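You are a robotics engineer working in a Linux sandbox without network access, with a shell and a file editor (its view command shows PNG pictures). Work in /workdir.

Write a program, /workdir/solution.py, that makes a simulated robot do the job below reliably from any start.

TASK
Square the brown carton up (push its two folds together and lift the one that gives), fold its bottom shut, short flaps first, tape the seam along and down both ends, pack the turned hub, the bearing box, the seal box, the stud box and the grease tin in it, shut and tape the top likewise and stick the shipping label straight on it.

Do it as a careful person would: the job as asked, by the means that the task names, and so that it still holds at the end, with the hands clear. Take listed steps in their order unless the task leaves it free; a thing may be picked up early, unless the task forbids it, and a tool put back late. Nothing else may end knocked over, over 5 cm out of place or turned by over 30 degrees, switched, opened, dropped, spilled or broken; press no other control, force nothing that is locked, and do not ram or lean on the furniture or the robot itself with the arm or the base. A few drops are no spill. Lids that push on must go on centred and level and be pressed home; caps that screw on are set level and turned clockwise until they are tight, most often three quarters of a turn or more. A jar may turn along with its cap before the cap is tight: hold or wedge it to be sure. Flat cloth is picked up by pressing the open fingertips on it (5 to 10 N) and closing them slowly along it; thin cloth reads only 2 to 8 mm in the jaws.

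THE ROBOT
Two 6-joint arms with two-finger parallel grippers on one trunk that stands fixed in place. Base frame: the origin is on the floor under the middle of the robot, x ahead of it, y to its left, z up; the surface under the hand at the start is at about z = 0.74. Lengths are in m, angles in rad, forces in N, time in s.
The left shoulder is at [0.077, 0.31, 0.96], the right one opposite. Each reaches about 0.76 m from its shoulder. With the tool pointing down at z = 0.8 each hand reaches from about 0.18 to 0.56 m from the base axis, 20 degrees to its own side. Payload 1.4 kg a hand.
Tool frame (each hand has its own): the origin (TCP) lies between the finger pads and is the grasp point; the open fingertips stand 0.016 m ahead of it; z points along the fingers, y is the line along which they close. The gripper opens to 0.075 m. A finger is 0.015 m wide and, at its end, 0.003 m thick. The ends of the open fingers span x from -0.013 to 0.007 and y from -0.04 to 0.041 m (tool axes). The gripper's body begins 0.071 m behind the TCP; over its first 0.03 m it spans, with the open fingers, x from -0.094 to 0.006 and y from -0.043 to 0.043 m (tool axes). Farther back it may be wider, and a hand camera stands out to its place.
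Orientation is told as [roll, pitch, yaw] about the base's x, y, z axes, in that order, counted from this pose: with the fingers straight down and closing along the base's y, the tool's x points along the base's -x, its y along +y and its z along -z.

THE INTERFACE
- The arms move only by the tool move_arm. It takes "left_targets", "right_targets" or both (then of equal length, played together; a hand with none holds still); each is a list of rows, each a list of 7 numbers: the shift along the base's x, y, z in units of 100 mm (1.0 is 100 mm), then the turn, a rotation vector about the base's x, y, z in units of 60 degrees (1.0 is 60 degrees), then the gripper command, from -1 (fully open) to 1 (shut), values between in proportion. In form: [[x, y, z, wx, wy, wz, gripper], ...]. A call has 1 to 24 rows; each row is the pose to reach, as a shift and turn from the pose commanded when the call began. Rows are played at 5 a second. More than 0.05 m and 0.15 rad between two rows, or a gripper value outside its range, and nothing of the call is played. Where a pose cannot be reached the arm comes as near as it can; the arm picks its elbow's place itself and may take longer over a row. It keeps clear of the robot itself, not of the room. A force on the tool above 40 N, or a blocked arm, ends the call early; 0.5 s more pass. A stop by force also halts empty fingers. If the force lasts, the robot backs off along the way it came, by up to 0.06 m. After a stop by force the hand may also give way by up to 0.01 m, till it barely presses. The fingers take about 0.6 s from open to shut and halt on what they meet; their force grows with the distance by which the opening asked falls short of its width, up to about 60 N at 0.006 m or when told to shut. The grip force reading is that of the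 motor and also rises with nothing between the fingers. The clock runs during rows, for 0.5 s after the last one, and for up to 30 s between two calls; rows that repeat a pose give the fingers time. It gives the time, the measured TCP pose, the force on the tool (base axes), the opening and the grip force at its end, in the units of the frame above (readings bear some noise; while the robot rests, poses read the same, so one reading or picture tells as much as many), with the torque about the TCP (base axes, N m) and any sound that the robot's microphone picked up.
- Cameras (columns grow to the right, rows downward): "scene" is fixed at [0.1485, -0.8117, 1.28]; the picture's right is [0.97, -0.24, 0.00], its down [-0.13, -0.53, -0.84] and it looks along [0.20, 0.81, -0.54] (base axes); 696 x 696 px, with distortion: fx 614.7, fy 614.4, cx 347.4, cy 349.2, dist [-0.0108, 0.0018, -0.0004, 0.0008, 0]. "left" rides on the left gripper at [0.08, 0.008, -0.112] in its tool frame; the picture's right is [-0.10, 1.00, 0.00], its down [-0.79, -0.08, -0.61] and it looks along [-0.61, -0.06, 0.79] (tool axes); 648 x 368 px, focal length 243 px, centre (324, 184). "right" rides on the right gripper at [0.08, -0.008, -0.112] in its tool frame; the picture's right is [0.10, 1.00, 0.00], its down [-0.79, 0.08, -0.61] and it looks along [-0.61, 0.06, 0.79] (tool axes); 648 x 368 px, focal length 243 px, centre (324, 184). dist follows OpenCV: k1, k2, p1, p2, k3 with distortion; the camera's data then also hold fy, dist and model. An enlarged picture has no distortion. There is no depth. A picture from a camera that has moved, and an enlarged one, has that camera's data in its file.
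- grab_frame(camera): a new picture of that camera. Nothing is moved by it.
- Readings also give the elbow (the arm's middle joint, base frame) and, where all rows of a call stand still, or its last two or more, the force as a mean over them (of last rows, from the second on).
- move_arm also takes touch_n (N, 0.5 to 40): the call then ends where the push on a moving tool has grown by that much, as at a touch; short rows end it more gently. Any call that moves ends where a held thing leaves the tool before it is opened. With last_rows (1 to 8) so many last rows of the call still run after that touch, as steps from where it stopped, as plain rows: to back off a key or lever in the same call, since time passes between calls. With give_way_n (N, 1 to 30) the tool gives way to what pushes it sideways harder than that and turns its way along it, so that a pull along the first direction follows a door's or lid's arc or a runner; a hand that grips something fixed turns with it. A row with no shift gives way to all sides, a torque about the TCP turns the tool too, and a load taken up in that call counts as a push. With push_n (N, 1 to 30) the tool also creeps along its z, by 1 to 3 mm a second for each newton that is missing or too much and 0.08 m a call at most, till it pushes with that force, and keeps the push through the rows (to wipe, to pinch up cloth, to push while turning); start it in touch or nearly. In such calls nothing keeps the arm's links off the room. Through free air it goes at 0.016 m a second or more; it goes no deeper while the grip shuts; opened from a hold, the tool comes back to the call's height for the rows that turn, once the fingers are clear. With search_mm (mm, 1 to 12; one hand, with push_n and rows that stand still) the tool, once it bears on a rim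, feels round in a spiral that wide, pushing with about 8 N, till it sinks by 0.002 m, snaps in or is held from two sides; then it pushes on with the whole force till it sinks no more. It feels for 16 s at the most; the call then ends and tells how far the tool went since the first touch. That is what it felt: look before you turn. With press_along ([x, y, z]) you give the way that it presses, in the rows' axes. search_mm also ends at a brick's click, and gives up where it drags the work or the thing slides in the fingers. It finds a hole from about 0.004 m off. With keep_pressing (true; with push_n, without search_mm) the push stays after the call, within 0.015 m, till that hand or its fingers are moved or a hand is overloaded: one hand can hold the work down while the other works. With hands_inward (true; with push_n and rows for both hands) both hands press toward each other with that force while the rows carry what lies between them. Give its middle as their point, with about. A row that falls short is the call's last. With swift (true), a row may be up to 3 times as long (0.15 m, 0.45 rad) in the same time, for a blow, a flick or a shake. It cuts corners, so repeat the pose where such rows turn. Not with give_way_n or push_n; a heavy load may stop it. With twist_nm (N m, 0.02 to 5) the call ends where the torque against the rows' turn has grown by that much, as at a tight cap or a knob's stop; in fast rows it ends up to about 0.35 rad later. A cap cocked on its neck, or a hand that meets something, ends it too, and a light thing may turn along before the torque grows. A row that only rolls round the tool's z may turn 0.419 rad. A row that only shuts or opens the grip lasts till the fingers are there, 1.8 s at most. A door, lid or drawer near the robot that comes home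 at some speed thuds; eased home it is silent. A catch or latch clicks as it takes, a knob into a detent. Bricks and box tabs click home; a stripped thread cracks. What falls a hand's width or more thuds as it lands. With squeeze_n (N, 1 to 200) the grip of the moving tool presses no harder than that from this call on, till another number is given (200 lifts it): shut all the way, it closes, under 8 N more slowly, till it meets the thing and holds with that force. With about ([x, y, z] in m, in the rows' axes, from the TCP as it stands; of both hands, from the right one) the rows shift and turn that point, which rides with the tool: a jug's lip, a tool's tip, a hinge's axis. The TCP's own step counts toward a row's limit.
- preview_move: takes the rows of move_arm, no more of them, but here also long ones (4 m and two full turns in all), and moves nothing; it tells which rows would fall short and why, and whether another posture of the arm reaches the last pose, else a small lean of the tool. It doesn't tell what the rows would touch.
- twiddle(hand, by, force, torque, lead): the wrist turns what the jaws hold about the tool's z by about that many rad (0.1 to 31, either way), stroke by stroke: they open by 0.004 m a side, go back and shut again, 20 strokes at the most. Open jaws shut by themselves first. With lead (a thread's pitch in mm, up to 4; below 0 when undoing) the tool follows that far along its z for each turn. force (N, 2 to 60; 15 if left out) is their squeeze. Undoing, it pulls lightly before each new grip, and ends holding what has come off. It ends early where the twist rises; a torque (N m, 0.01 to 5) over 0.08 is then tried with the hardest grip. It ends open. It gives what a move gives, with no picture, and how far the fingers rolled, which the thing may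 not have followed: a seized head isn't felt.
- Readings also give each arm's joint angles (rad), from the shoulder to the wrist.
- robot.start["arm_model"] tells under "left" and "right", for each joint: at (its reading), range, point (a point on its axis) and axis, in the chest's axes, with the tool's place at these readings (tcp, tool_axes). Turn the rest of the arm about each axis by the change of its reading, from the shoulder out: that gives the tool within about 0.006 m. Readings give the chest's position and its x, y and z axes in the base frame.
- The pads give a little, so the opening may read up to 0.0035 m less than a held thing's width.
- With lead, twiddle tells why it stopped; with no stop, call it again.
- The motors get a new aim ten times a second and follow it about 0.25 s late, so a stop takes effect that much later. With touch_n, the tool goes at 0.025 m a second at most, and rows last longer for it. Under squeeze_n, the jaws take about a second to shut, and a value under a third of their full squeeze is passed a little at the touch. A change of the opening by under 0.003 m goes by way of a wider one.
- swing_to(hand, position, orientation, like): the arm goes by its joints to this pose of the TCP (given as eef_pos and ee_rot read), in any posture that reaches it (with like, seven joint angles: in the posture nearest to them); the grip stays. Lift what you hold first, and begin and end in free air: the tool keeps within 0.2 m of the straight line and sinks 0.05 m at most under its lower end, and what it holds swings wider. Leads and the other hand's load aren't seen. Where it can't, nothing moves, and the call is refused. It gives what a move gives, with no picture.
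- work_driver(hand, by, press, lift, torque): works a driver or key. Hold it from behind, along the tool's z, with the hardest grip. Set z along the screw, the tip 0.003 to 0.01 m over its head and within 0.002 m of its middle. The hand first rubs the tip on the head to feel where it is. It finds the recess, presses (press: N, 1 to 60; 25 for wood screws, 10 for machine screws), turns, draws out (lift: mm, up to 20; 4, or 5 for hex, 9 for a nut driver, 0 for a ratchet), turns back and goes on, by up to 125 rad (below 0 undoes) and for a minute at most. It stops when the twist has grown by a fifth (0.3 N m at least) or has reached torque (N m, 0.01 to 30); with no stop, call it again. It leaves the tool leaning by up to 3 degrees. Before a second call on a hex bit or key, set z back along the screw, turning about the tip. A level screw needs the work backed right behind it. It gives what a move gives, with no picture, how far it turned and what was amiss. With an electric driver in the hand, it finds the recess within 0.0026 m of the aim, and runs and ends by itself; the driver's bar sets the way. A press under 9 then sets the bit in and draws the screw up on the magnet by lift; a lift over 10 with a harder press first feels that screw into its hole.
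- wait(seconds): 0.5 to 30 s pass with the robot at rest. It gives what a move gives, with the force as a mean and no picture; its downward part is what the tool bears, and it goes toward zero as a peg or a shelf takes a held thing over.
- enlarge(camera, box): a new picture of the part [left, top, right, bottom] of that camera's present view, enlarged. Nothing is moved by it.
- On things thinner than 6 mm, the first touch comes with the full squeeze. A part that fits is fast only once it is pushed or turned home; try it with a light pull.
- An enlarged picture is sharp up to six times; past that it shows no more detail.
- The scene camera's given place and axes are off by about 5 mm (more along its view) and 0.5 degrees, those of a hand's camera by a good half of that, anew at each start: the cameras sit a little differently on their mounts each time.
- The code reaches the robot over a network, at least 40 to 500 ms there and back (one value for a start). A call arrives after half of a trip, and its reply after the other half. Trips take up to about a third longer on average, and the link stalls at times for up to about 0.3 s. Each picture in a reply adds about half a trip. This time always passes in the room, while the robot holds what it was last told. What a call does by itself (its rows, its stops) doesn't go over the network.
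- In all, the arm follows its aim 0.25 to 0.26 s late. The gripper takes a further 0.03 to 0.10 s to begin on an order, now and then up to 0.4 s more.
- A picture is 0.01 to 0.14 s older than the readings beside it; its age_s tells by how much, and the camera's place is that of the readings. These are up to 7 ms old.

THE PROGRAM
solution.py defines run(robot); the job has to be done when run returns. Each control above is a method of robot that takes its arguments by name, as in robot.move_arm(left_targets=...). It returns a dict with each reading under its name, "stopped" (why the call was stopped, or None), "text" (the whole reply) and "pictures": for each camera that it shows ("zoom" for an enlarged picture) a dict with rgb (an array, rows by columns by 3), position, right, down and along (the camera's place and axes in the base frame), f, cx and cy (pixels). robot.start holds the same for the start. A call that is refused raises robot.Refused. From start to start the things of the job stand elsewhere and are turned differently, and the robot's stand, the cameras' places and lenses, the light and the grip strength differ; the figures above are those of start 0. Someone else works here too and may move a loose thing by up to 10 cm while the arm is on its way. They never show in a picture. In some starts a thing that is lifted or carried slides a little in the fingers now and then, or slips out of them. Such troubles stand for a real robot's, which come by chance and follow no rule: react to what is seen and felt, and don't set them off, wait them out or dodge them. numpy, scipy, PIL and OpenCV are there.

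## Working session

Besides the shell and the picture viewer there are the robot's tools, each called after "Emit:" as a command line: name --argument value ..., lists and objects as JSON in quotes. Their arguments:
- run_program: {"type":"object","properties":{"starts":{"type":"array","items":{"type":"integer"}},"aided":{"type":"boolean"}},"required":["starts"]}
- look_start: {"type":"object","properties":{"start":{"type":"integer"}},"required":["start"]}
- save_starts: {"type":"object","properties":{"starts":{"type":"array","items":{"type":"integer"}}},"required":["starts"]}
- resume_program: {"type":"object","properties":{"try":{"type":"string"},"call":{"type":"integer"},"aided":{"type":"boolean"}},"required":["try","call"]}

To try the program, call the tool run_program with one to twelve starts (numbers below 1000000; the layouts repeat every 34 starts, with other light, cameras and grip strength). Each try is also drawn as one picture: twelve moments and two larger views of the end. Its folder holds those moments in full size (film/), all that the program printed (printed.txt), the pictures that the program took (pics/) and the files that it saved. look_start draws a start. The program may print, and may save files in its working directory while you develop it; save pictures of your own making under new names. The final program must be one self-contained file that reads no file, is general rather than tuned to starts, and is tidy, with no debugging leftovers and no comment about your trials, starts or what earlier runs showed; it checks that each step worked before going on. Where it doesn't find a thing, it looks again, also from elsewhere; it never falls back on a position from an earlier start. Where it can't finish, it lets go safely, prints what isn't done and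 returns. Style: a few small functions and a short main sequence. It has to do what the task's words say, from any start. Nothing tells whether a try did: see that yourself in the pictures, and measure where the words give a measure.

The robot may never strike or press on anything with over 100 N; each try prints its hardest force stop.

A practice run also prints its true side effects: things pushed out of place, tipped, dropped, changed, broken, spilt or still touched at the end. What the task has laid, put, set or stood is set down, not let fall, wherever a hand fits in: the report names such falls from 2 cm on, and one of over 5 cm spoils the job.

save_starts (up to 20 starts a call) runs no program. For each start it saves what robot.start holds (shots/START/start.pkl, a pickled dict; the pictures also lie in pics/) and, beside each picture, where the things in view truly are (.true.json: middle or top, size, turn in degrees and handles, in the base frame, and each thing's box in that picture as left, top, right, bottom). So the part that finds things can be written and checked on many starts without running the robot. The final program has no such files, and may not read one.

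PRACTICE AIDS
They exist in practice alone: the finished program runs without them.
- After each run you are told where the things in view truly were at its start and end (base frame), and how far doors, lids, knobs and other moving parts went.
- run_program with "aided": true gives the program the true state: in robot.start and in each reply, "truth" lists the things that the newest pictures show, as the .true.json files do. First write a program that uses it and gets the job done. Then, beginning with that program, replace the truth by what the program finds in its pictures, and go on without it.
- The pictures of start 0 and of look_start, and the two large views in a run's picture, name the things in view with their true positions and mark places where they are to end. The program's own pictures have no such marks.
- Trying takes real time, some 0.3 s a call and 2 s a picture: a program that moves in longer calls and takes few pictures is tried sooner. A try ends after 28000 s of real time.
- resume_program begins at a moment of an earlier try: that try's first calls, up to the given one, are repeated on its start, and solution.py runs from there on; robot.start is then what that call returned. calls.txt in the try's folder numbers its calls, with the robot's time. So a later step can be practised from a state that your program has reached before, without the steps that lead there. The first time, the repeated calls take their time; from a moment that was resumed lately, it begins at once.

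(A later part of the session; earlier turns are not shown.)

```bash
cd /workdir; cat dev/core.py dev/rig.py
```

```text
from collections import namedtuple
from contextlib import suppress
from copy import copy

import numpy as np
import cv2
from scipy.ndimage import map_coordinates, uniform_filter1d
from scipy.sparse.csgraph import shortest_path
from scipy.spatial import ConvexHull
from scipy.spatial.transform import Rotation as Rot

TABLE = 0.74
DOWN = np.diag([-1.0, 1.0, -1.0])
X, Y, Z = np.eye(3)
OPEN, SHUT = -1.0, 1.0
FINGERTIP, WRIST, NO_LOAD = 0.016 * Z, 0.0437 * X + 0.1665 * Z, (0.0, np.zeros(3))
Aim = namedtuple('Aim', 'at R grip push', defaults=(None, None, None, np.zeros(3)))
Block = namedtuple('Block', 'at R half')
GRID = np.mgrid[-1:1:7j, -1:1:5j, -1:1:3j].reshape(3, -1).T
STIFFNESS, MOST_GIVE = np.array([80.0, 80.0, 80.0, 10.0, 10.0, 10.0]), 0.098


def vec(*a):
    return np.array(a, float)


def unit(v):
    return np.asarray(v, float) / np.linalg.norm(v)


def turn(axis, degrees):
    return Rot.from_rotvec(unit(axis) * np.radians(degrees)).as_matrix()


def rotvec(matrix):
    return Rot.from_matrix(matrix).as_rotvec()


def facing(heading, lean, roll=0.0):
    """Tool axes: fingers leaning from straight down toward a heading, rolled about themselves (degrees)."""
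    return turn(Z, heading) @ turn(Y, -lean) @ turn(Z, roll) @ DOWN


def heading(v):
    return np.degrees(np.arctan2(v[1], v[0]))


def sincos(degrees):
    return np.sin(np.radians(degrees)), np.cos(np.radians(degrees))


def gap(balls, blocks):
    """The least distance between balls (x, y, z, radius) and blocks."""
    at, R, half = map(np.array, zip(*blocks))
    beyond = np.abs((balls[:, :3] - at[:, None]) @ R) - half[:, None]
    return float((np.linalg.norm(np.maximum(beyond, 0), axis=2) - balls[:, 3]).min())


def clearance(blocks, others):
    """The least distance between two sets of blocks."""
    dots = lambda some: np.pad(np.vstack([at + (GRID * half) @ R.T for at, R, half in some]), ((0, 0), (0, 1)))
    return min(gap(dots(blocks), others), gap(dots(others), blocks))


def best_of(choices, ease, enough):
    """The first choice that is easy enough, or else the easiest; and its ease."""
    best, found = -np.inf, None
    for choice in choices:
        least = enough
        for value in ease(choice):
            least = min(least, value)
            if least <= best:
                break
        if least > best:
            best, found = least, choice
        if best >= enough:
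            break
    return found, best


class Spot:
    """A place on the table with a heading: u runs along it (a), v to its left (n), z up."""

    def __init__(self, at, degrees):
        self.at, self.heading, self.R = vec(at[0], at[1], TABLE), float(degrees), turn(Z, degrees)
        self.a, self.n = self.R[:, 0], self.R[:, 1]

    def __call__(self, u=0.0, v=0.0, z=0.0):
        return self.at + self.R @ (u, v, z)

    def block(self, size, u=0.0, v=0.0):
        return Block(self(u, v, size[2] / 2), self.R, vec(*size) / 2)

    def moved(self, u=0.0, v=0.0, degrees=0.0):
        return Spot(self(u, v), self.heading + degrees)

    def off(self, other):
        """How far apart two spots are, counting a turn by what it does 0.1 m from the middle."""
        return np.linalg.norm(self.at - other.at) + 0.1 * np.linalg.norm(self.a - other.a)

    def toward(self, other, share):
        return Spot(self.at + share * (other.at - self.at), self.heading + share * (other.heading - self.heading))


def jaws(width):
    """Gripper command for an opening in metres."""
    return float(np.clip(1 - 2 * width / 0.075, -1, 1))


def hand_balls(width):
    """Balls that fill a hand, in its own axes; the last two are the fingertips."""
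    body = [(-0.044, 0, -0.167, 0.038), (-0.044, 0, -0.125, 0.034), (0.08, 0, -0.112, 0.019), (0.035, 0, -0.112, 0.012)]
    body += [(x, y, -0.086, 0.02) for x in (-0.077, -0.044, -0.011) for y in (-0.026, 0.026)]
    fingers = ((-0.06, 0.01, -0.06, 0.015), (-0.012, 0.01, -0.055, 0.016), (-0.03, 0.005, -0.03, 0.011),
               (-0.005, 0.003, -0.02, 0.011), (-0.003, -0.003, 0.009, 0.007))
    return np.array(body + [(x, side * (width / 2 + out), z, r) for x, out, z, r in fingers for side in (1, -1)])


class Arm:
    """One arm: its readings, the pose last commanded and its kinematics."""

    def __init__(self, name, start):
        self.name = name
        model = start['arm_model'][name]
        real = [0, 1, 3, 4, 5, 6]
        chest, axes = vec(*start['chest position']), np.array(start['chest axes']).T
        self.zero = np.array(model['at'])[real]
        self.limits = np.array(model['range'])[real]
        self.points = np.array(model['point'])[real] @ axes.T + chest
        self.axes = np.array([unit(a) for a in np.array(model['axis'])[real] @ axes.T])
        self.home = (axes @ model['tcp'] + chest,
                     Rot.from_matrix(axes @ np.array(model['tool_axes']).T).as_matrix())
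        self.shoulder = vec(*self.points[0, :2], self.points[1, 2])
        self.offset, self.shift = np.zeros(6), np.zeros(3)
        self.read(start)
        self.tip, self.load, self.held, self.trim = FINGERTIP, NO_LOAD, np.zeros((0, 4)), np.zeros(6)
        self.reset(jaws(self.width))

    def read(self, reply):
        get = lambda key: np.array(reply[self.name + '_' + key], float)
        self.told = get('eef_pos'), Rot.from_euler('xyz', get('ee_rot')).as_matrix() @ DOWN
        self.force, self.width = get('force'), float(get('width'))
        self.q = get('joint angles')[[0, 1, 3, 4, 5, 6]]
        self.p, self.R = self.turned(self.told[0] + self.shift, self.told[1], self.q, self.offset)

    def chain(self, q):
        """Tool pose, and each joint's point and axis, at these joint angles."""
        R, t, points, axes = np.eye(3), np.zeros(3), [], []
        for point, axis, angle in zip(self.points, self.axes, q - self.zero):
            points.append(R @ point + t)
            axes.append(R @ axis)
            step = cv2.Rodrigues(axis * angle)[0]
            t = t + R @ (point - step @ point)
            R = R @ step
        return R @ self.home[0] + t, R @ self.home[1], np.array(points), np.array(axes)

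    @property
    def ends(self):
        """The true angles at which the joints' readings reach their limits."""
        return self.limits + self.offset[:, None]

    def levers(self, q):
        """How the tool shifts and turns with each joint."""
        p, _, points, axes = self.chain(q)
        return np.cross(axes, p - points).T, axes.T

    def turned(self, p, R, q, by):
        """A pose near the joint angles q, after the joints have turned by so much."""
        (here, faced), (there, turned) = self.chain(q)[:2], self.chain(q + by)[:2]
        return p + there - here, turned @ faced.T @ R

    def solve(self, p, R):
        """Joint angles for a pose, and how far (rad) the nearest joint stays from its end."""
        x, z = R[:, 0], R[:, 2]
        wrist = p - R @ WRIST - self.shoulder
        swing = np.arctan2(wrist[1], wrist[0])
        out = vec(np.cos(swing), np.sin(swing), 0)
        pitch = np.arctan2(-z[2], z @ out)
        far, high = wrist @ out - 0.0738 * np.cos(pitch) - 0.02, wrist[2] + 0.0738 * np.sin(pitch)
        stretch = (far ** 2 + high ** 2 - 0.264 ** 2 - 0.2522 ** 2) / (2 * 0.264 * 0.2522)
        bend = np.arccos(np.clip(stretch, -1, 1))
        upper = np.arctan2(high, far) + np.arctan2(0.2522 * np.sin(bend), 0.264 + 0.2522 * np.cos(bend))
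        side = np.sin(pitch) * out + np.cos(pitch) * Z
        mirror = np.sign(self.axes[0, 2])
        q = vec(mirror * swing, np.pi / 2 - upper, bend + 0.2402, pitch + upper - bend - 0.2402,
                np.pi / 2 - mirror * np.arcsin(np.clip(z @ np.cross(Z, out), -1, 1)),
                mirror * np.arctan2(np.cross(x, side) @ z, -side @ x))
        room = min((q - self.ends[:, 0]).min(), (self.ends[:, 1] - q).min(), bend - self.offset[2] - 0.15)
        return q, float(room if stretch < 1 else 1 - stretch - 0.15)

    def balls(self, q, grip):
        """Balls that fill the arm and what it holds; the last two are the fingertips."""
        p, R, points, _ = self.chain(q)
        wrist = p - R @ WRIST
        links = np.vstack([np.linspace(points[2], points[3], 5), (points[3] + points[4]) / 2, wrist + 0.065 * unit(points[4] - wrist)])
        hand = np.vstack([self.held, hand_balls(0.0375 * (1 - grip))])
        return np.vstack([np.c_[links, [0.04] * 6 + [0.034]], np.c_[p + hand[:, :3] @ R.T, hand[:, 3]]])

    def confined(self, q, margin=0.0):
        return np.clip(q, *(self.ends + (margin, -margin)).T)

    def reachable(self, aim):
        """The aim with the tool turned as little as it takes to bring it within reach."""
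        R = aim.R
        for _ in range(40):
            p = aim.at - R @ self.tip
            q, room = self.solve(p, R)
            if room >= 0.03:
                break
            if q[2] - self.offset[2] < 0.43:
                R = turn(np.cross(R[:, 2], aim.at - self.shoulder), 2) @ R
            else:
                R = self.chain(self.confined(q, 0.035))[1]
        return aim._replace(R=R)

    def tool(self, aim):
        """The tool's pose for an aim of the working tip."""
        return aim.at - aim.R @ self.tip, aim.R

    def command(self, aim):
        """The pose to command for an aim, allowing for the joints' offsets and how they give under load and push."""
        p, R = self.tool(aim)
        q = self.confined(self.solve(p, R)[0])
        points, axes = self.chain(q)[2:]
        loads = ((self.load[0] * Z, p + R @ self.load[1]), (aim.push, aim.at))
        give = sum(np.cross(axes, at - points) @ force for force, at in loads) / STIFFNESS
        give = give / max(np.linalg.norm(give @ np.cross(axes, p - points)) / MOST_GIVE, 1)
        p, R = self.turned(p, R, q, self.confined(q + give, 0.015) - self.offset - q)
        return p - self.shift + self.trim[:3], Rot.from_rotvec(self.trim[3:]).as_matrix() @ R

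    def work_with(self, tip, load=NO_LOAD, held=()):
        """From now on aims place this point of the tool; load is a weight and where it hangs, held its balls."""
        self.aim = self.aim._replace(at=self.aim.at + self.aim.R @ (tip - self.tip))
        self.tip, self.load, self.held = tip, load, np.reshape(held, (-1, 4))

    def reset(self, grip):
        self.aim, self.sent = Aim(self.at, self.R, grip), self.told

    @property
    def at(self):
        return self.p + self.R @ self.tip


class Camera:
    """A picture with the place of the camera that took it."""

    def __init__(self, picture):
        self.rgb = np.asarray(picture['rgb'])
        self.at = np.array(picture['position'], float)
        axes = np.array([picture[k] for k in ('right', 'down', 'along')], float).T
        self.R = Rot.from_matrix(axes).as_matrix()
        self.K = np.array([[picture['f'], 0, picture['cx']],
                           [0, picture.get('fy', picture['f']), picture['cy']], [0, 0, 1.0]])
        self.dist = np.array(picture.get('dist', np.zeros(5)), float)

    def project(self, points):
        points = np.asarray(points, float)
        c = (points.reshape(-1, 3) - self.at) @ self.R
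        x, y = (c[:, :2] / np.maximum(c[:, 2:], 1e-4)).T
        k1, k2, p1, p2, k3 = self.dist
        r2 = np.minimum(x * x + y * y, 4.0)
        gain = 1 + r2 * (k1 + r2 * (k2 + r2 * k3))
        u = x * gain + 2 * p1 * x * y + p2 * (r2 + 2 * x * x)
        v = y * gain + p1 * (r2 + 2 * y * y) + 2 * p2 * x * y
        uv = np.c_[u, v] * np.diag(self.K)[:2] + self.K[:2, 2] - 0.5
        return uv.reshape(points.shape[:-1] + (2,))

    def rays(self, pixels):
        pixels = np.asarray(pixels, float).reshape(-1, 1, 2) + 0.5
        flat = cv2.undistortPoints(pixels, self.K, self.dist).reshape(-1, 2)
        return np.c_[flat, np.ones(len(flat))] @ self.R.T

    def on_plane(self, pixels, z):
        rays = self.rays(pixels)
        return self.at + rays * ((z - self.at[2]) / rays[:, 2])[:, None]
class Stuck(Exception):
    """A step that cannot be done."""


class Upset(Stuck):
    """A step that went amiss and may be tried again."""


def blend(a, b, share):
    """The aim that share of the way from aim a to aim b."""
    R = Rot.from_rotvec(share * rotvec(b.R @ a.R.T)).as_matrix() @ a.R
    return Aim(a.at + share * (b.at - a.at), R, b.grip, a.push + share * (b.push - a.push))


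def after(last, aim):
    """An aim in which what was left out stays as it was."""
    return Aim(*(old if new is None else new for old, new in zip(last, aim)))


def steps_between(a, b, speed, spin):
    """How many rows it takes from one pose to another."""
    return int(np.ceil(5 * max(np.linalg.norm(b[0] - a[0]) / speed,
                               np.linalg.norm(rotvec(b[1] @ a[1].T)) / spin, 0.01)))


class Rig:
    """Both arms and the cameras."""

    def __init__(self, robot):
        self.robot = robot
        self.left, self.right = Arm('left', robot.start), Arm('right', robot.start)
        self.arms = (self.left, self.right)
        self.reply, self.eyes, self.goods, self.grasp = robot.start, Eyes(robot, self.arms), {}, None
        self.blocks = {'table': Block(vec(0.6, 0, TABLE - 0.1), np.eye(3), vec(0.4, 1, 0.1)),
                       'bench': Block(vec(0, 0, 0.77), np.eye(3), vec(0.165, 0.48, 0.1))}

    def note(self, reply):
        self.reply = reply
        for arm in self.arms:
            arm.read(reply)
        return reply

    def play(self, aims, **options):
        """Play equally many aims for one or both arms as rows; a call that ends early is an upset."""
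        rows, last = {arm: [] for arm in aims}, {arm: arm.sent for arm in aims}
        for step in zip(*aims.values()):
            step = [arm.reachable(aim) for arm, aim in zip(aims, step)]
            sent = {arm: arm.command(aim) for arm, aim in zip(aims, step)}
            count = max(steps_between(last[arm], sent[arm], 0.245, 0.74) for arm in aims)
            for arm, aim in zip(aims, step):
                ends = [Aim(*pose, aim.grip, aim.push) for pose in (last[arm], sent[arm])]
                rows[arm] += [(blend(*ends, (k + 1) / count), aim) for k in range(count)]
            last = sent
        for first in range(0, len(rows[arm]), 24):
            targets = {arm.name + '_targets': [
                [*((row.at - arm.sent[0]) * 10).tolist(), *(rotvec(row.R @ arm.sent[1].T) / np.radians(60)).tolist(),
                 row.grip] for row, _ in part[first:first + 24]] for arm, part in rows.items()}
            reply = self.note(self.robot.move_arm(**targets, **options))
            for arm, part in rows.items():
                row, arm.aim = part[first:first + 24][-1]
                arm.sent = row[:2]
                self.trace(arm, reply)  # DEV
            trouble = reply['stopped'] or next((key for key in reply if 'out of reach' in key or 'leant on' in key), None)
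            if trouble:
                for arm in rows:
                    self.relax(arm)
                raise Upset(trouble)

    def relax(self, arm):
        """Command an arm to stand where it is, so that the next rows start from a known pose."""
        with suppress(self.robot.Refused):
            angles = Rot.from_matrix(arm.told[1] @ DOWN).as_euler('xyz')
            told = arm.told
            self.note(self.robot.swing_to(hand=arm.name, position=arm.told[0].tolist(), orientation=angles.tolist(),
                                          like=np.insert(arm.q, 2, 0).tolist()))
        arm.reset(arm.aim.grip)
        arm.sent, arm.trim = told, np.zeros(6)
        self.trace(arm, self.reply)  # DEV

    def follow(self, paths, speed=0.2, spin=0.7, hold=0, **options):
        """Move arms together in straight lines through equally many aims each."""
        aims = {arm: [arm.aim] for arm in paths}
        for step in zip(*paths.values()):
            legs = {arm: (aims[arm][-1], after(aims[arm][-1], to)) for arm, to in zip(paths, step)}
            count = max(steps_between(arm.command(a), arm.command(b), speed, spin) for arm, (a, b) in legs.items())
            for arm, (a, b) in legs.items():
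                aims[arm] += [blend(a, b, (k + 1) / count) for k in range(count)]
        self.play({arm: part[1:] + part[-1:] * hold for arm, part in aims.items()}, **options)

    def others(self, but=()):
        return [block for name, block in self.blocks.items() if name not in but]

    def ease(self, arm, aim, blocks):
        """How freely an arm stands at an aim: the room of its joints (rad) or of its body (dm), whichever is less."""
        q, room = arm.solve(*arm.tool(aim))
        if room < 0:
            return room
        sent = arm.solve(*arm.command(aim))[0] if aim.push.any() else q - arm.offset
        return min(room, 10 * gap(arm.balls(q, aim.grip)[:-2], blocks), 10 * gap(arm.balls(sent, aim.grip), [self.blocks['bench']]))

    def easiest(self, arm, styles, aims, blocks, enough):
        """Of several styles, each of which gives some aims, the first easy enough or else the easiest; and its ease."""
        return best_of(styles, lambda style: (self.ease(arm, aim, blocks) for aim in aims(style)), enough)

    def partner(self, arm, margin=0.0):
        """Blocks that fill the other arm."""
        other = self.arms[arm is self.left]
        points = other.chain(other.q)[2]
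        balls = np.vstack([np.c_[np.linspace(points[1], points[2], 4)[:3], np.full(3, 0.04)],
                           other.balls(other.q, SHUT)[:len(other.held) + 17:2]])
        return [Block(ball[:3], np.eye(3), np.full(3, ball[3] + margin)) for ball in balls]

    def route(self, arm, goal, margin):
        """Joint angles that lead an arm round the known things and the other arm to a goal."""
        blocks = self.others() + self.partner(arm, margin)
        ends = (arm.aim, goal)
        vias = [arm.reachable(aim._replace(at=aim.at + up * Z - back * aim.R[:, 2]))
                for aim in ends for up, back in ((0.05, 0), (0.11, 0), (0.18, 0), (0.02, 0.06), (0.1, 0.08))]
        vias += [Aim(arm.shoulder + (x, y, 0.08), facing(np.degrees(np.arctan2(y, x)), 35))
                 for x, y in ((0.36, 0), (0.3, -0.2), (0.3, 0.2))]
        nodes = np.array([arm.confined(arm.solve(*arm.tool(aim))[0], 0.03) for aim in (*ends, *vias)])
        room = lambda q: gap(arm.balls(q, goal.grip), blocks)
        need = np.minimum([room(q) - 0.003 for q in nodes[:2]], 0.025)
        cost = np.linalg.norm((nodes[:, None] - nodes) * (2, 2, 2, 1, 1, 0.5), axis=2) + 0.2
        tried = set()
        while True:
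            before = shortest_path(cost, indices=1, return_predecessors=True)[1]
            way = [0]
            while way[-1] != 1:
                way.append(before[way[-1]])
            fresh = [leg for leg in zip(way, way[1:]) if leg not in tried]
            if not fresh:
                return nodes[way]
            for i, j in fresh:
                tried |= {(i, j), (j, i)}
                steps = np.linspace(nodes[i], nodes[j], int(cost[i, j] / 0.1) + 2)
                wanted = np.min([need[k] + 0.06 * np.linalg.norm(steps - nodes[k], axis=1) for k in (0, 1)], axis=0)
                lack = (np.minimum(wanted, 0.025) - [room(q) for q in steps]).max()
                cost[i, j] = cost[j, i] = cost[i, j] + 2000 * max(lack, 0)

    def travel(self, goals):
        """Move arms through free air, one after the other and by their joints, which keeps the way within reach."""
        goals = {arm: arm.reachable(after(arm.aim, goal)) for arm, goal in goals.items()}
        crowded = lambda arm: -gap(arm.balls(arm.solve(*arm.tool(goals[arm]))[0], SHUT), self.partner(arm))
        for arm in sorted(goals, key=crowded):
            goal = goals[arm]
            for margin in (0.01, 0.04, 0.07):
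                way = self.route(arm, goal, margin)
                poses = [arm.chain(q)[:2] for a, b in zip(way, way[1:])
                         for q in np.linspace(a, b, int(np.abs((b - a) * (1.4, 1.4, 1.4, 1, 1, 1)).max() / 0.13) + 2)[1:]]
                arm.trim = np.zeros(6)
                try:
                    self.play({arm: [Aim(p + R @ arm.tip, R, goal.grip) for p, R in poses[:-1]] + [goal]})
                    break
                except Upset as trouble:
                    if margin > 0.05 or 'out of reach' not in str(trouble):
                        raise

    def go(self, arm, at=None, R=None, grip=None, push=np.zeros(3), **options):
        self.follow({arm: [Aim(at, R, grip, push)]}, **options)

    def shift(self, arm, by, **options):
        self.go(arm, arm.aim.at + by, **options)

    def steer(self, arm, *ways):
        """Allow, in the next moves, for how far an arm has strayed along directions in which nothing holds it."""
        arm.trim = arm.trim + 0.7 * np.r_[sum(((arm.aim.at - arm.at) @ way) * way for way in ways), np.zeros(3)]

    def settle(self, *arms, within=0.0015, tries=3):
        """Take out sag and friction, so that arms in free air stand where they were sent."""
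        for _ in range(tries):
            off = {arm: np.r_[arm.tool(arm.aim)[0] - arm.p, rotvec(arm.aim.R @ arm.R.T)] for arm in arms}
            off = {arm: error for arm, error in off.items()
                   if np.linalg.norm(error[:3]) > within or np.linalg.norm(error[3:]) > 0.025}
            if not off:
                return
            for arm, error in off.items():
                arm.trim = arm.trim + 0.8 * error
            self.play({arm: [arm.aim] for arm in off})
```

```bash
cd /workdir; cat dev/box.py
```

```text
def park(rig, *arms):
    homes = {arm: Aim(arm.shoulder + (0.3, 0.2 * arm.shoulder[1], 0.06), facing(0, 20), OPEN) for arm in arms}
    rig.travel({arm: home for arm, home in homes.items() if np.linalg.norm(arm.at - home.at) > 0.03})


def arrive(rig, goals):
    """Bring the hands near the carton and make sure that it still stands where it stood."""
    before = rig.carton.spot
    rig.travel(goals)
    if see_carton(rig).spot.off(before) > 0.025:
        raise Upset('the carton has been moved')
    return rig.carton


def withdraw(rig):
    """Draw the hands back and up from whatever they touch; a hand that has lost its load counts as empty."""
    for arm in rig.arms:
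        if not len(arm.held) or arm.load[0] and arm.width < 0.008:
            arm.work_with(FINGERTIP)
            rig.grasp = rig.grasp if arm is rig.left else None
        back = arm.at + 0.01 * Z - 0.04 * arm.R[:, 2] * (not len(arm.held))
        with suppress(Upset):
            rig.follow({arm: [Aim(arm.at), Aim(back), Aim(back + 0.06 * Z)]}, speed=0.08)


def until(rig, task, done, step, tries=5):
    """Repeat a step till it has done its work."""
    for _ in range(tries):
        if done():
            return
        try:
            step()
        except Upset as trouble:
            log('note', task, trouble)  # DEV
            withdraw(rig)
            see_carton(rig, rig.carton, *rig.carton.variants())
    if not done():
        raise Stuck(f'could not {task}')


def drag_flat(rig, goal):
    """Slide the flat carton under two fingertips."""
    L, R = rig.arms
    flat, holds = rig.carton.base, {L: (-0.06, facing(-50, 35)), R: (0.17, facing(15, 25))}
    pull = lambda u: 2.5 * (goal(u) - flat(u)) / max(np.linalg.norm(goal(u) - flat(u)), 0.02)
    aims = lambda spot, z, press=0, drag=0: {
        arm: Aim(spot(u, 0, z), faced, SHUT, drag * pull(u) - press * Z) for arm, (u, faced) in holds.items()}
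    both = lambda steps, **how: rig.follow({arm: [step[arm] for step in steps] for arm in holds}, **how)
    flat = arrive(rig, aims(flat, 0.06)).base
    both([aims(flat, 0.03)])
    rig.settle(L, R)
    both([aims(flat, 0.013), aims(flat, 0.013, 6)], speed=0.06, hold=1)
    both([aims(flat.toward(goal, s), 0.013, 6, 1) for s in np.linspace(0, 1, 6)], speed=0.07, hold=1)
    both([aims(goal, 0.013, 6), aims(goal, 0.016), aims(goal, 0.07)], speed=0.1)
    see_carton(rig, flat_carton(goal), flat_carton(flat))


def opening_hands(rig, flat, gaping):
    """How the left hand is to pin the lip and the right one to lift the fold, and how easy that is."""
    L, R = rig.arms
    near = rig.others(('table', 'carton'))
    pins = [(lean, off) for off in (15, 25, 35, 45, 55) for lean in ((38, 34, 30, 42) if gaping else (28, 24, 33))]
    pin = lambda style: facing(flat.heading + 90 - style[1], style[0], -90)
    hook = lambda lean: facing(flat.heading + 175, lean, -90)
    style, left = rig.easiest(L, pins, lambda s: [Aim(flat(0.018, -0.132, 0.02), pin(s), SHUT), Aim(flat(0.018, -0.105), pin(s), SHUT, -14 * Z)], near, 0.08)
    lean, right = rig.easiest(R, (38, 33, 28, 23), lambda s: [Aim(flat(u, -0.03, z), hook(s), jaws(0.04)) for u, z in ((0.3, 0), (0, 0.09))], near, 0.15)
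    return pin(style), hook(lean), min(left, right)


def swing_open(rig):
    """Pin the lower flap with the left hand; the right pushes the right fold in and lifts it.

    Of a flat carton only a narrow lip can be pinned, so it is opened a little. Once it gapes, it is opened fully."""
    L, R = rig.arms
    flat, wall = rig.carton.base, rig.carton.wall
    gaping = wall > 5
    arc = lambda angle, r: hinge + r * (sincos(angle)[0] * Z + sincos(angle)[1] * flat.a)
    pin, hook, ease = opening_hands(rig, flat, gaping)
    log('hook', np.degrees(np.arccos(-hook[2, 2])).round(), 'pin', np.degrees(np.arccos(-pin[2, 2])).round(), heading(pin[:, 2]).round(), round(ease, 2))  # DEV
    R.work_with(FINGERTIP - 0.02 * Y)
    hinge = flat(0.105, -0.03)
    flat = arrive(rig, {L: Aim(flat(0.018, -0.132, 0.06), pin, SHUT), R: Aim(arc(max(wall - 25, 0), 0.175) + 0.07 * Z, hook, jaws(0.04))}).base
    lip, hinge, n = flat(0.018, -0.132), flat(0.105, -0.03), flat.n
    fold = arc(max(wall - 25, 0), 0.175)
    rig.follow({L: [Aim(lip + 0.02 * Z)], R: [Aim(fold + 0.02 * Z)]}, speed=0.1)
    rig.settle(L, R)
    if gaping:
        lip[2], hinge[2] = rig.floors
        rig.follow({L: [Aim(lip + 0.012 * Z), Aim(lip + 0.028 * n + 0.01 * Z)], R: [Aim(arc(max(wall - 25, 2), 0.175))] * 2}, speed=0.05)
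        rig.settle(L, within=0.002)
        hold = lip + 0.03 * n + 0.002 * Z
        rig.go(L, hold, push=-14 * Z, speed=0.03, spin=0.15, hold=1)
    else:
        rig.follow({L: [Aim(lip, push=-2 * Z)], R: [Aim(fold, push=-2 * Z)]}, speed=0.03, hold=1)
        lip[2], hinge[2] = rig.floors = L.at[2], R.at[2]
        rig.follow({L: [Aim(lip + 0.02 * Z), Aim(lip + 0.005 * Z)], R: [Aim(arc(0, 0.175) + 0.025 * Z)] * 2}, speed=0.04)
        rig.settle(L, within=0.001)
        hold = lip + 0.028 * n + 0.002 * Z
        rig.follow({L: [Aim(lip + 0.016 * n + 0.005 * Z), Aim(lip + 0.028 * n, push=n - 3 * Z), Aim(hold, push=n - 13 * Z)]},
                   speed=0.03, spin=0.15, hold=1)
    log('lip height', 1000 * (L.at[2] - lip[2]), rig.floors)  # DEV
    flat = see_carton(rig).base
    hinge = flat(0.105, -0.03, hinge[2] - TABLE)
    inward = unit((L.at - arc(0, 0.15)) * (1, 1, 0))
    if gaping:
        steps = [(max(wall - 25, 2), 0.165, 0)] + [(angle, 0.139, 2) for angle in np.arange(max(wall - 10, 4), 66, 5)]
        steps += [(angle, 0.135, 3) for angle in range(70, 141, 10)]
        rig.follow({L: [Aim(hold, push=-14 * Z - 0.7 * push * inward) for _, _, push in steps],
                    R: [Aim(arc(angle, r), push=push * inward) for angle, r, push in steps]}, speed=0.06, hold=1)
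        shot(rig, 'max', flat(0, 0, .05))  # DEV
        rig.robot.wait(seconds=5)
        back = [arc(angle, 0.135) for angle in range(130, 69, -10)] + [arc(60, 0.15), arc(60, 0.17), arc(60, 0.2)]
    else:
        rig.follow({R: [Aim(arc(0, 0.17) + 0.02 * Z), Aim(arc(0, 0.17), push=-Z),
                        Aim(arc(0, 0.143), push=3 * inward - Z)]}, speed=0.04, hold=1)
        hinge = R.at - 0.148 * flat.a
        rig.follow({R: [Aim(arc(angle, 0.145), push=2.5 * inward) for angle in range(5, 36, 5)]}, speed=0.03, hold=5)
        shot(rig, 'gape', flat(0, 0, .05))  # DEV
        back = [arc(15, 0.148), arc(8, 0.165), arc(15, 0.18)]
    rig.follow({R: [Aim(at) for at in back], L: [Aim(hold, push=-13 * Z)] * len(back)}, speed=0.08)
    rig.follow({L: [Aim(L.at + 0.006 * Z - 0.003 * n), Aim(lip + 0.02 * Z), Aim(lip + 0.06 * Z)]}, speed=0.08)
    R.work_with(FINGERTIP)
    see_carton(rig, *map(rig.carton.opened, (75, 45, 15) if gaping else (12, 2)))


def square(rig):
    def step():
        if rig.carton.wall <= 5 and rig.carton.base.off(rig.opening) > 0.02:
            drag_flat(rig, rig.opening)
        else:
            swing_open(rig)
    until(rig, 'square the carton up', lambda: rig.carton.wall > 62, step, 9)


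class Carry:
    """A way to clamp the carton's end walls, lift it, roll it about its length and set it down as the goal shows.

    The left hand's two fingertips turn the carton; the right hand's tip is the pivot."""

    def __init__(self, rig, carton, goal):
        self.carton, self.goal, self.roll = carton, goal, 90 * (carton.standing != goal.standing)
        marks = [(0, 0.035), (1, 0.035)] + [(share, 0) for share in np.linspace(0, 1, 7)]
        middle = (carton.spot.heading + goal.spot.heading) / 2 + 180
        spins = sorted(range(-105, 121, 15), key=lambda spin: abs(spin - self.roll))
        styles = ([(0, lean, spin) for spin in spins for lean in (65, 75, 55, 88)],
                  [(middle - off, lean, spin) for off in (0, 15, 30, 45, 60) for lean in (60, 50, 70) for spin in (0, -45, 45, -90, 90)])
        near = [rig.others(['carton']) + [Block(spot(0, 0, z), spot.R, vec(0.098, 0.14, 0.14))]
                for spot, _, z in (self.place(share) for share, _ in marks)]
        self.styles, self.ease = {}, np.inf
        for arm, choices in zip(rig.arms, styles):
            eases = lambda style: (rig.ease(arm, self.aim(arm, style, *mark), blocks) for mark, blocks in zip(marks, near))
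            self.styles[arm], ease = best_of(choices, eases, 0.15)
            self.ease = min(self.ease, ease)

    def place(self, share):
        done = np.clip(1.5 * share - 0.25, 0, 1)
        sine, cosine = sincos(self.roll * done)
        height = self.carton.middle * cosine + self.goal.middle * sine + (0.025 if self.roll else 0.012) * min(1, 6 * share, 6 - 6 * share)
        return self.carton.spot.toward(self.goal.spot, done), self.roll * done, height

    def aim(self, arm, style, share, away=0.0, press=0.0):
        spot, turned, z = self.place(share)
        if arm.name == 'left':
            faced = turn(spot.a, style[2] - turned) @ facing(spot.heading, style[1])
            return Aim(spot(-LONG / 2 - away, 0, z), faced, jaws(0.06), press * spot.a)
        return Aim(spot(LONG / 2 + away, 0, z), facing(*style), SHUT, -press * spot.a)


def carry(rig, goal):
    way, force = Carry(rig, rig.carton, goal), 4.5 if rig.goods else 7
    log('carry', list(way.styles.values()), '%.2f' % way.ease)  # DEV
    both = lambda steps, **how: rig.follow({arm: [way.aim(arm, style, *s) for s in steps] for arm, style in way.styles.items()}, **how)
    way.carton = arrive(rig, {arm: way.aim(arm, style, 0, 0.035) for arm, style in way.styles.items()})
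    both([(0, 0.02)])
    rig.settle(*rig.arms)
    both([(0, 0.002), (0, 0, force)], speed=0.04, hold=1)
    try:
        both([(share, 0, force) for share in np.linspace(0, 1, 19)[1:]], speed=0.1, spin=0.5, hold=1)
        shot(rig, 'down', goal.spot(0, 0, .1))  # DEV
        both([(1, 0.002), (1, 0.035)], speed=0.05)
    except Upset as trouble:
        log('note carry', trouble)  # DEV
        withdraw(rig)
    see_carton(rig, goal, way.carton)


def bring(rig, station):
    """Have the standing carton at a station, its walls square."""
    there = lambda: rig.carton.spot.off(station) < 0.03 and abs(rig.carton.wall - 90) < 7
    until(rig, 'move the carton', there, lambda: carry(rig, rig.carton._replace(spot=station, wall=90)), 3)


def roll_over(rig, station):
    """Give the carton a quarter turn about its length, so that the side toward the robot comes up."""
    was = rig.carton.standing
    until(rig, 'turn the carton over', lambda: rig.carton.standing != was, lambda: carry(rig, rig.carton.rolled(station)), 3)


def flap_tip(hinge, out, angle, lever):
    """A point on a flap that is folded inward by an angle."""
    sine, cosine = sincos(angle)
    return hinge + lever * (cosine * Z - sine * out)


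def short_aim(carton, arm, style, angle, effort=0.85, lever=0.06):
    """The aim for a fingertip on a short flap at an angle; it pushes inward, or outward if the effort is negative."""
    out, (sine, cosine) = carton.spot.a * (-1 if arm.name == 'left' else 1), sincos(angle)
    force = effort * (angle * effort >= 0) * min(2.5 + 0.058 * abs(angle), 7)
    faced = facing(heading(-out) + style[0], np.interp(angle, (0, 135), (style[1], 30)) if effort >= 0 else style[1] - 18, style[2])
    return Aim(flap_tip(carton.spot(0, 0.008, carton.rim) + 0.107 * out, out, angle, lever), faced, SHUT, -force * (cosine * out + sine * Z))


def short_styles(rig, carton, poses=((-25,), (30,), (70,), (140,))):
    near = rig.others(['carton']) + [carton.spot.block((LONG - 0.01, WIDE - 0.01, carton.rim - 0.05))]
    return {arm: rig.easiest(arm, [(off, lean, roll) for off in offs for lean in (55, 45, 35) for roll in (0, -20, 20)],
                             lambda style: [short_aim(carton, arm, style, *pose) for pose in poses], near, 0.06)
            for arm, offs in zip(rig.arms, ((0, 10, 20), (0, -10, -20, -30, -40)))}


def work_short(rig, start, ready, bend, dwell, leave, outcomes):
    """Bend both short flaps at once, so that the pushes cancel, and keep them bent for a while."""
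    styles = short_styles(rig, rig.carton, [ready] + bend[::2])
    log('fold', list(styles.values()))  # DEV
    aims = lambda pose: {arm: short_aim(rig.carton, arm, style, *pose) for arm, (style, _) in styles.items()}
    both = lambda poses, **how: rig.follow({arm: [aims(pose)[arm] for pose in poses] for arm in rig.arms}, **how)
    arrive(rig, aims(start))
    both([ready], speed=0.12)
    rig.settle(*rig.arms)
    both(bend, speed=0.06, spin=0.3, hold=1)
    rig.robot.wait(seconds=dwell)
    shot(rig, 'max', rig.carton.spot(0, 0, .1))  # DEV
    both(leave, speed=0.1)
    see_carton(rig, *(rig.carton.bent((1, 3), angle) for angle in outcomes))


def fold_short(rig):
    """The short flaps spring back, so they are folded well past level."""
    bring(rig, rig.folding)
    first = min(rig.carton.flaps[1], rig.carton.flaps[3], 0)
    work_short(rig, (first - 15, 0, 0.11), (first - 25,), [(angle,) for angle in (*np.arange(first, 55, 15), 60, 80, 100, 120, 140)],
               6, [(120, 0), (90, 0), (60, 0), (30, 0), (15, 0, 0.1)], (88, 60, 20))


def spread_short(rig):
    """Bend the short flaps outward, so that a hand fits in."""
    bring(rig, rig.folding)
    first, idle = max(rig.carton.flaps[1], rig.carton.flaps[3], 0), -1e-3
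    work_short(rig, (first + 20, idle, 0.11), (first + 30, idle), [(angle, -0.6) for angle in np.linspace(first, -80, 6)],
               2, [(-50, idle), (-20, idle), (10, idle), (10, idle, 0.11)], (-35, -10))


def long_aim(hinge, out, style, angle, lever=0.06):
    aside = np.interp(angle, (50, 90), (0, 0.025)) * np.cross(Z, out)
    faced = facing(heading(-out) + style[0], np.interp(angle, (0, 70), (style[1], 42)), style[2])
    return Aim(flap_tip(hinge, out, angle, lever) + aside, faced, SHUT)


def long_styles(rig, carton):
    near = rig.others(['carton']) + [carton.spot.block((LONG - 0.01, WIDE - 0.01, carton.middle))]
    aims = lambda side: lambda style: [long_aim(carton.spot(0, 0.08 * side, carton.rim), side * carton.spot.n, style, angle) for angle in (-25, 30, 90)]
    styles = [(off, lean, roll) for off in (45, 55, 65, 35) for lean in (55, 45, 65) for roll in (0, -20, 20)]
    return {arm: rig.easiest(arm, styles, aims(side), near, 0.06) for arm, side in zip(rig.arms, (1, -1))}


def fold_long(rig):
    """Crease the far flap while the right hand backs the carton, then the near one while the left holds it down."""
    L, R = rig.arms
    bring(rig, rig.taping)
    styles, box = long_styles(rig, rig.carton), rig.carton.spot
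    log('fold', list(styles.values()))  # DEV
    n, outs = box.n, {L: box.n, R: -box.n}
    hinges_of = lambda carton: {arm: carton.spot(0, 0, carton.rim + 0.003) + 0.08 * out for arm, out in outs.items()}
    aim = lambda arm, *pose: long_aim(hinges[arm], outs[arm], styles[arm][0], *pose)
    backing = lambda *pose: aim(R, *pose)._replace(R=facing(box.heading + 110, 55))

    def fold(worker, helper, hold, give):
        out, angle, force, start = outs[worker], 0.0, 5.5, hinges[worker] - (helper.at @ n) * n
        for _ in range(9):
            sine, cosine = sincos(angle)
            hinge = lambda: start + (helper.at @ n) * n - give * (0.3 + 0.7 * cosine) * out
            hinges[worker] = hinge()
            rig.follow({worker: [aim(worker, min(angle + 22, 90), 0.064)._replace(push=-force * (cosine * out + sine * Z))],
                        helper: [hold._replace(push=hold.push + force * cosine * out)]}, speed=0.06, hold=1)
            reach = worker.at - hinge()
            before, angle = angle, max(np.degrees(np.arctan2(-reach @ out, reach[2])), 0)
            log('note %.0f %.0f r%.3f' % (angle, force, np.hypot(reach @ out, reach[2])))  # DEV
            if angle > 80:
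                return
            force = min(force + (2 if angle < before + 10 else 0.5), 12)

    hinges = hinges_of(rig.carton)
    hinges = hinges_of(arrive(rig, {L: aim(L, -15, 0.11), R: backing(-50, 0.05)}))
    rig.follow({L: [aim(L, -25)], R: [backing(-45, 0.035)]}, speed=0.12)
    rig.settle(L, R)
    rig.follow({L: [aim(L, 0)._replace(push=-2 * n)], R: [backing(0, 0.025)._replace(push=2 * n)]}, speed=0.05, hold=1)
    hinges[L] = hinges[L] + ((R.at - R.aim.at) @ n) * n
    fold(L, R, Aim(R.aim.at), 0.014)
    hinges[R] = hinges[L] - 0.16 * n
    pin = aim(L, 90, 0.057)._replace(push=-(14 if rig.goods else 10) * Z)
    rig.follow({L: [pin] * 2, R: [backing(-40, 0.045), aim(R, -15)]}, speed=0.08)
    fold(R, L, pin, 0.006)
    rig.robot.wait(seconds=4)
    shot(rig, 'folded', box(0, 0, .15), .35)  # DEV
    rig.follow({arm: [aim(arm, *pose) for pose in ((75,), (50,), (20, 0.1))] for arm in rig.arms}, speed=0.1)
    see_carton(rig, *(rig.carton.bent((0, 2), angles) for angles in ((50, 50), (10, 50), (10, 10))))


def fold_shorts(rig):
    until(rig, 'fold the short flaps', lambda: min(rig.carton.flaps[[1, 3]]) > 79, lambda: fold_short(rig), 4)


def fold_longs(rig):
    until(rig, 'fold the long flaps', lambda: min(rig.carton.flaps[[0, 2]]) > 32, lambda: fold_long(rig), 4)
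```

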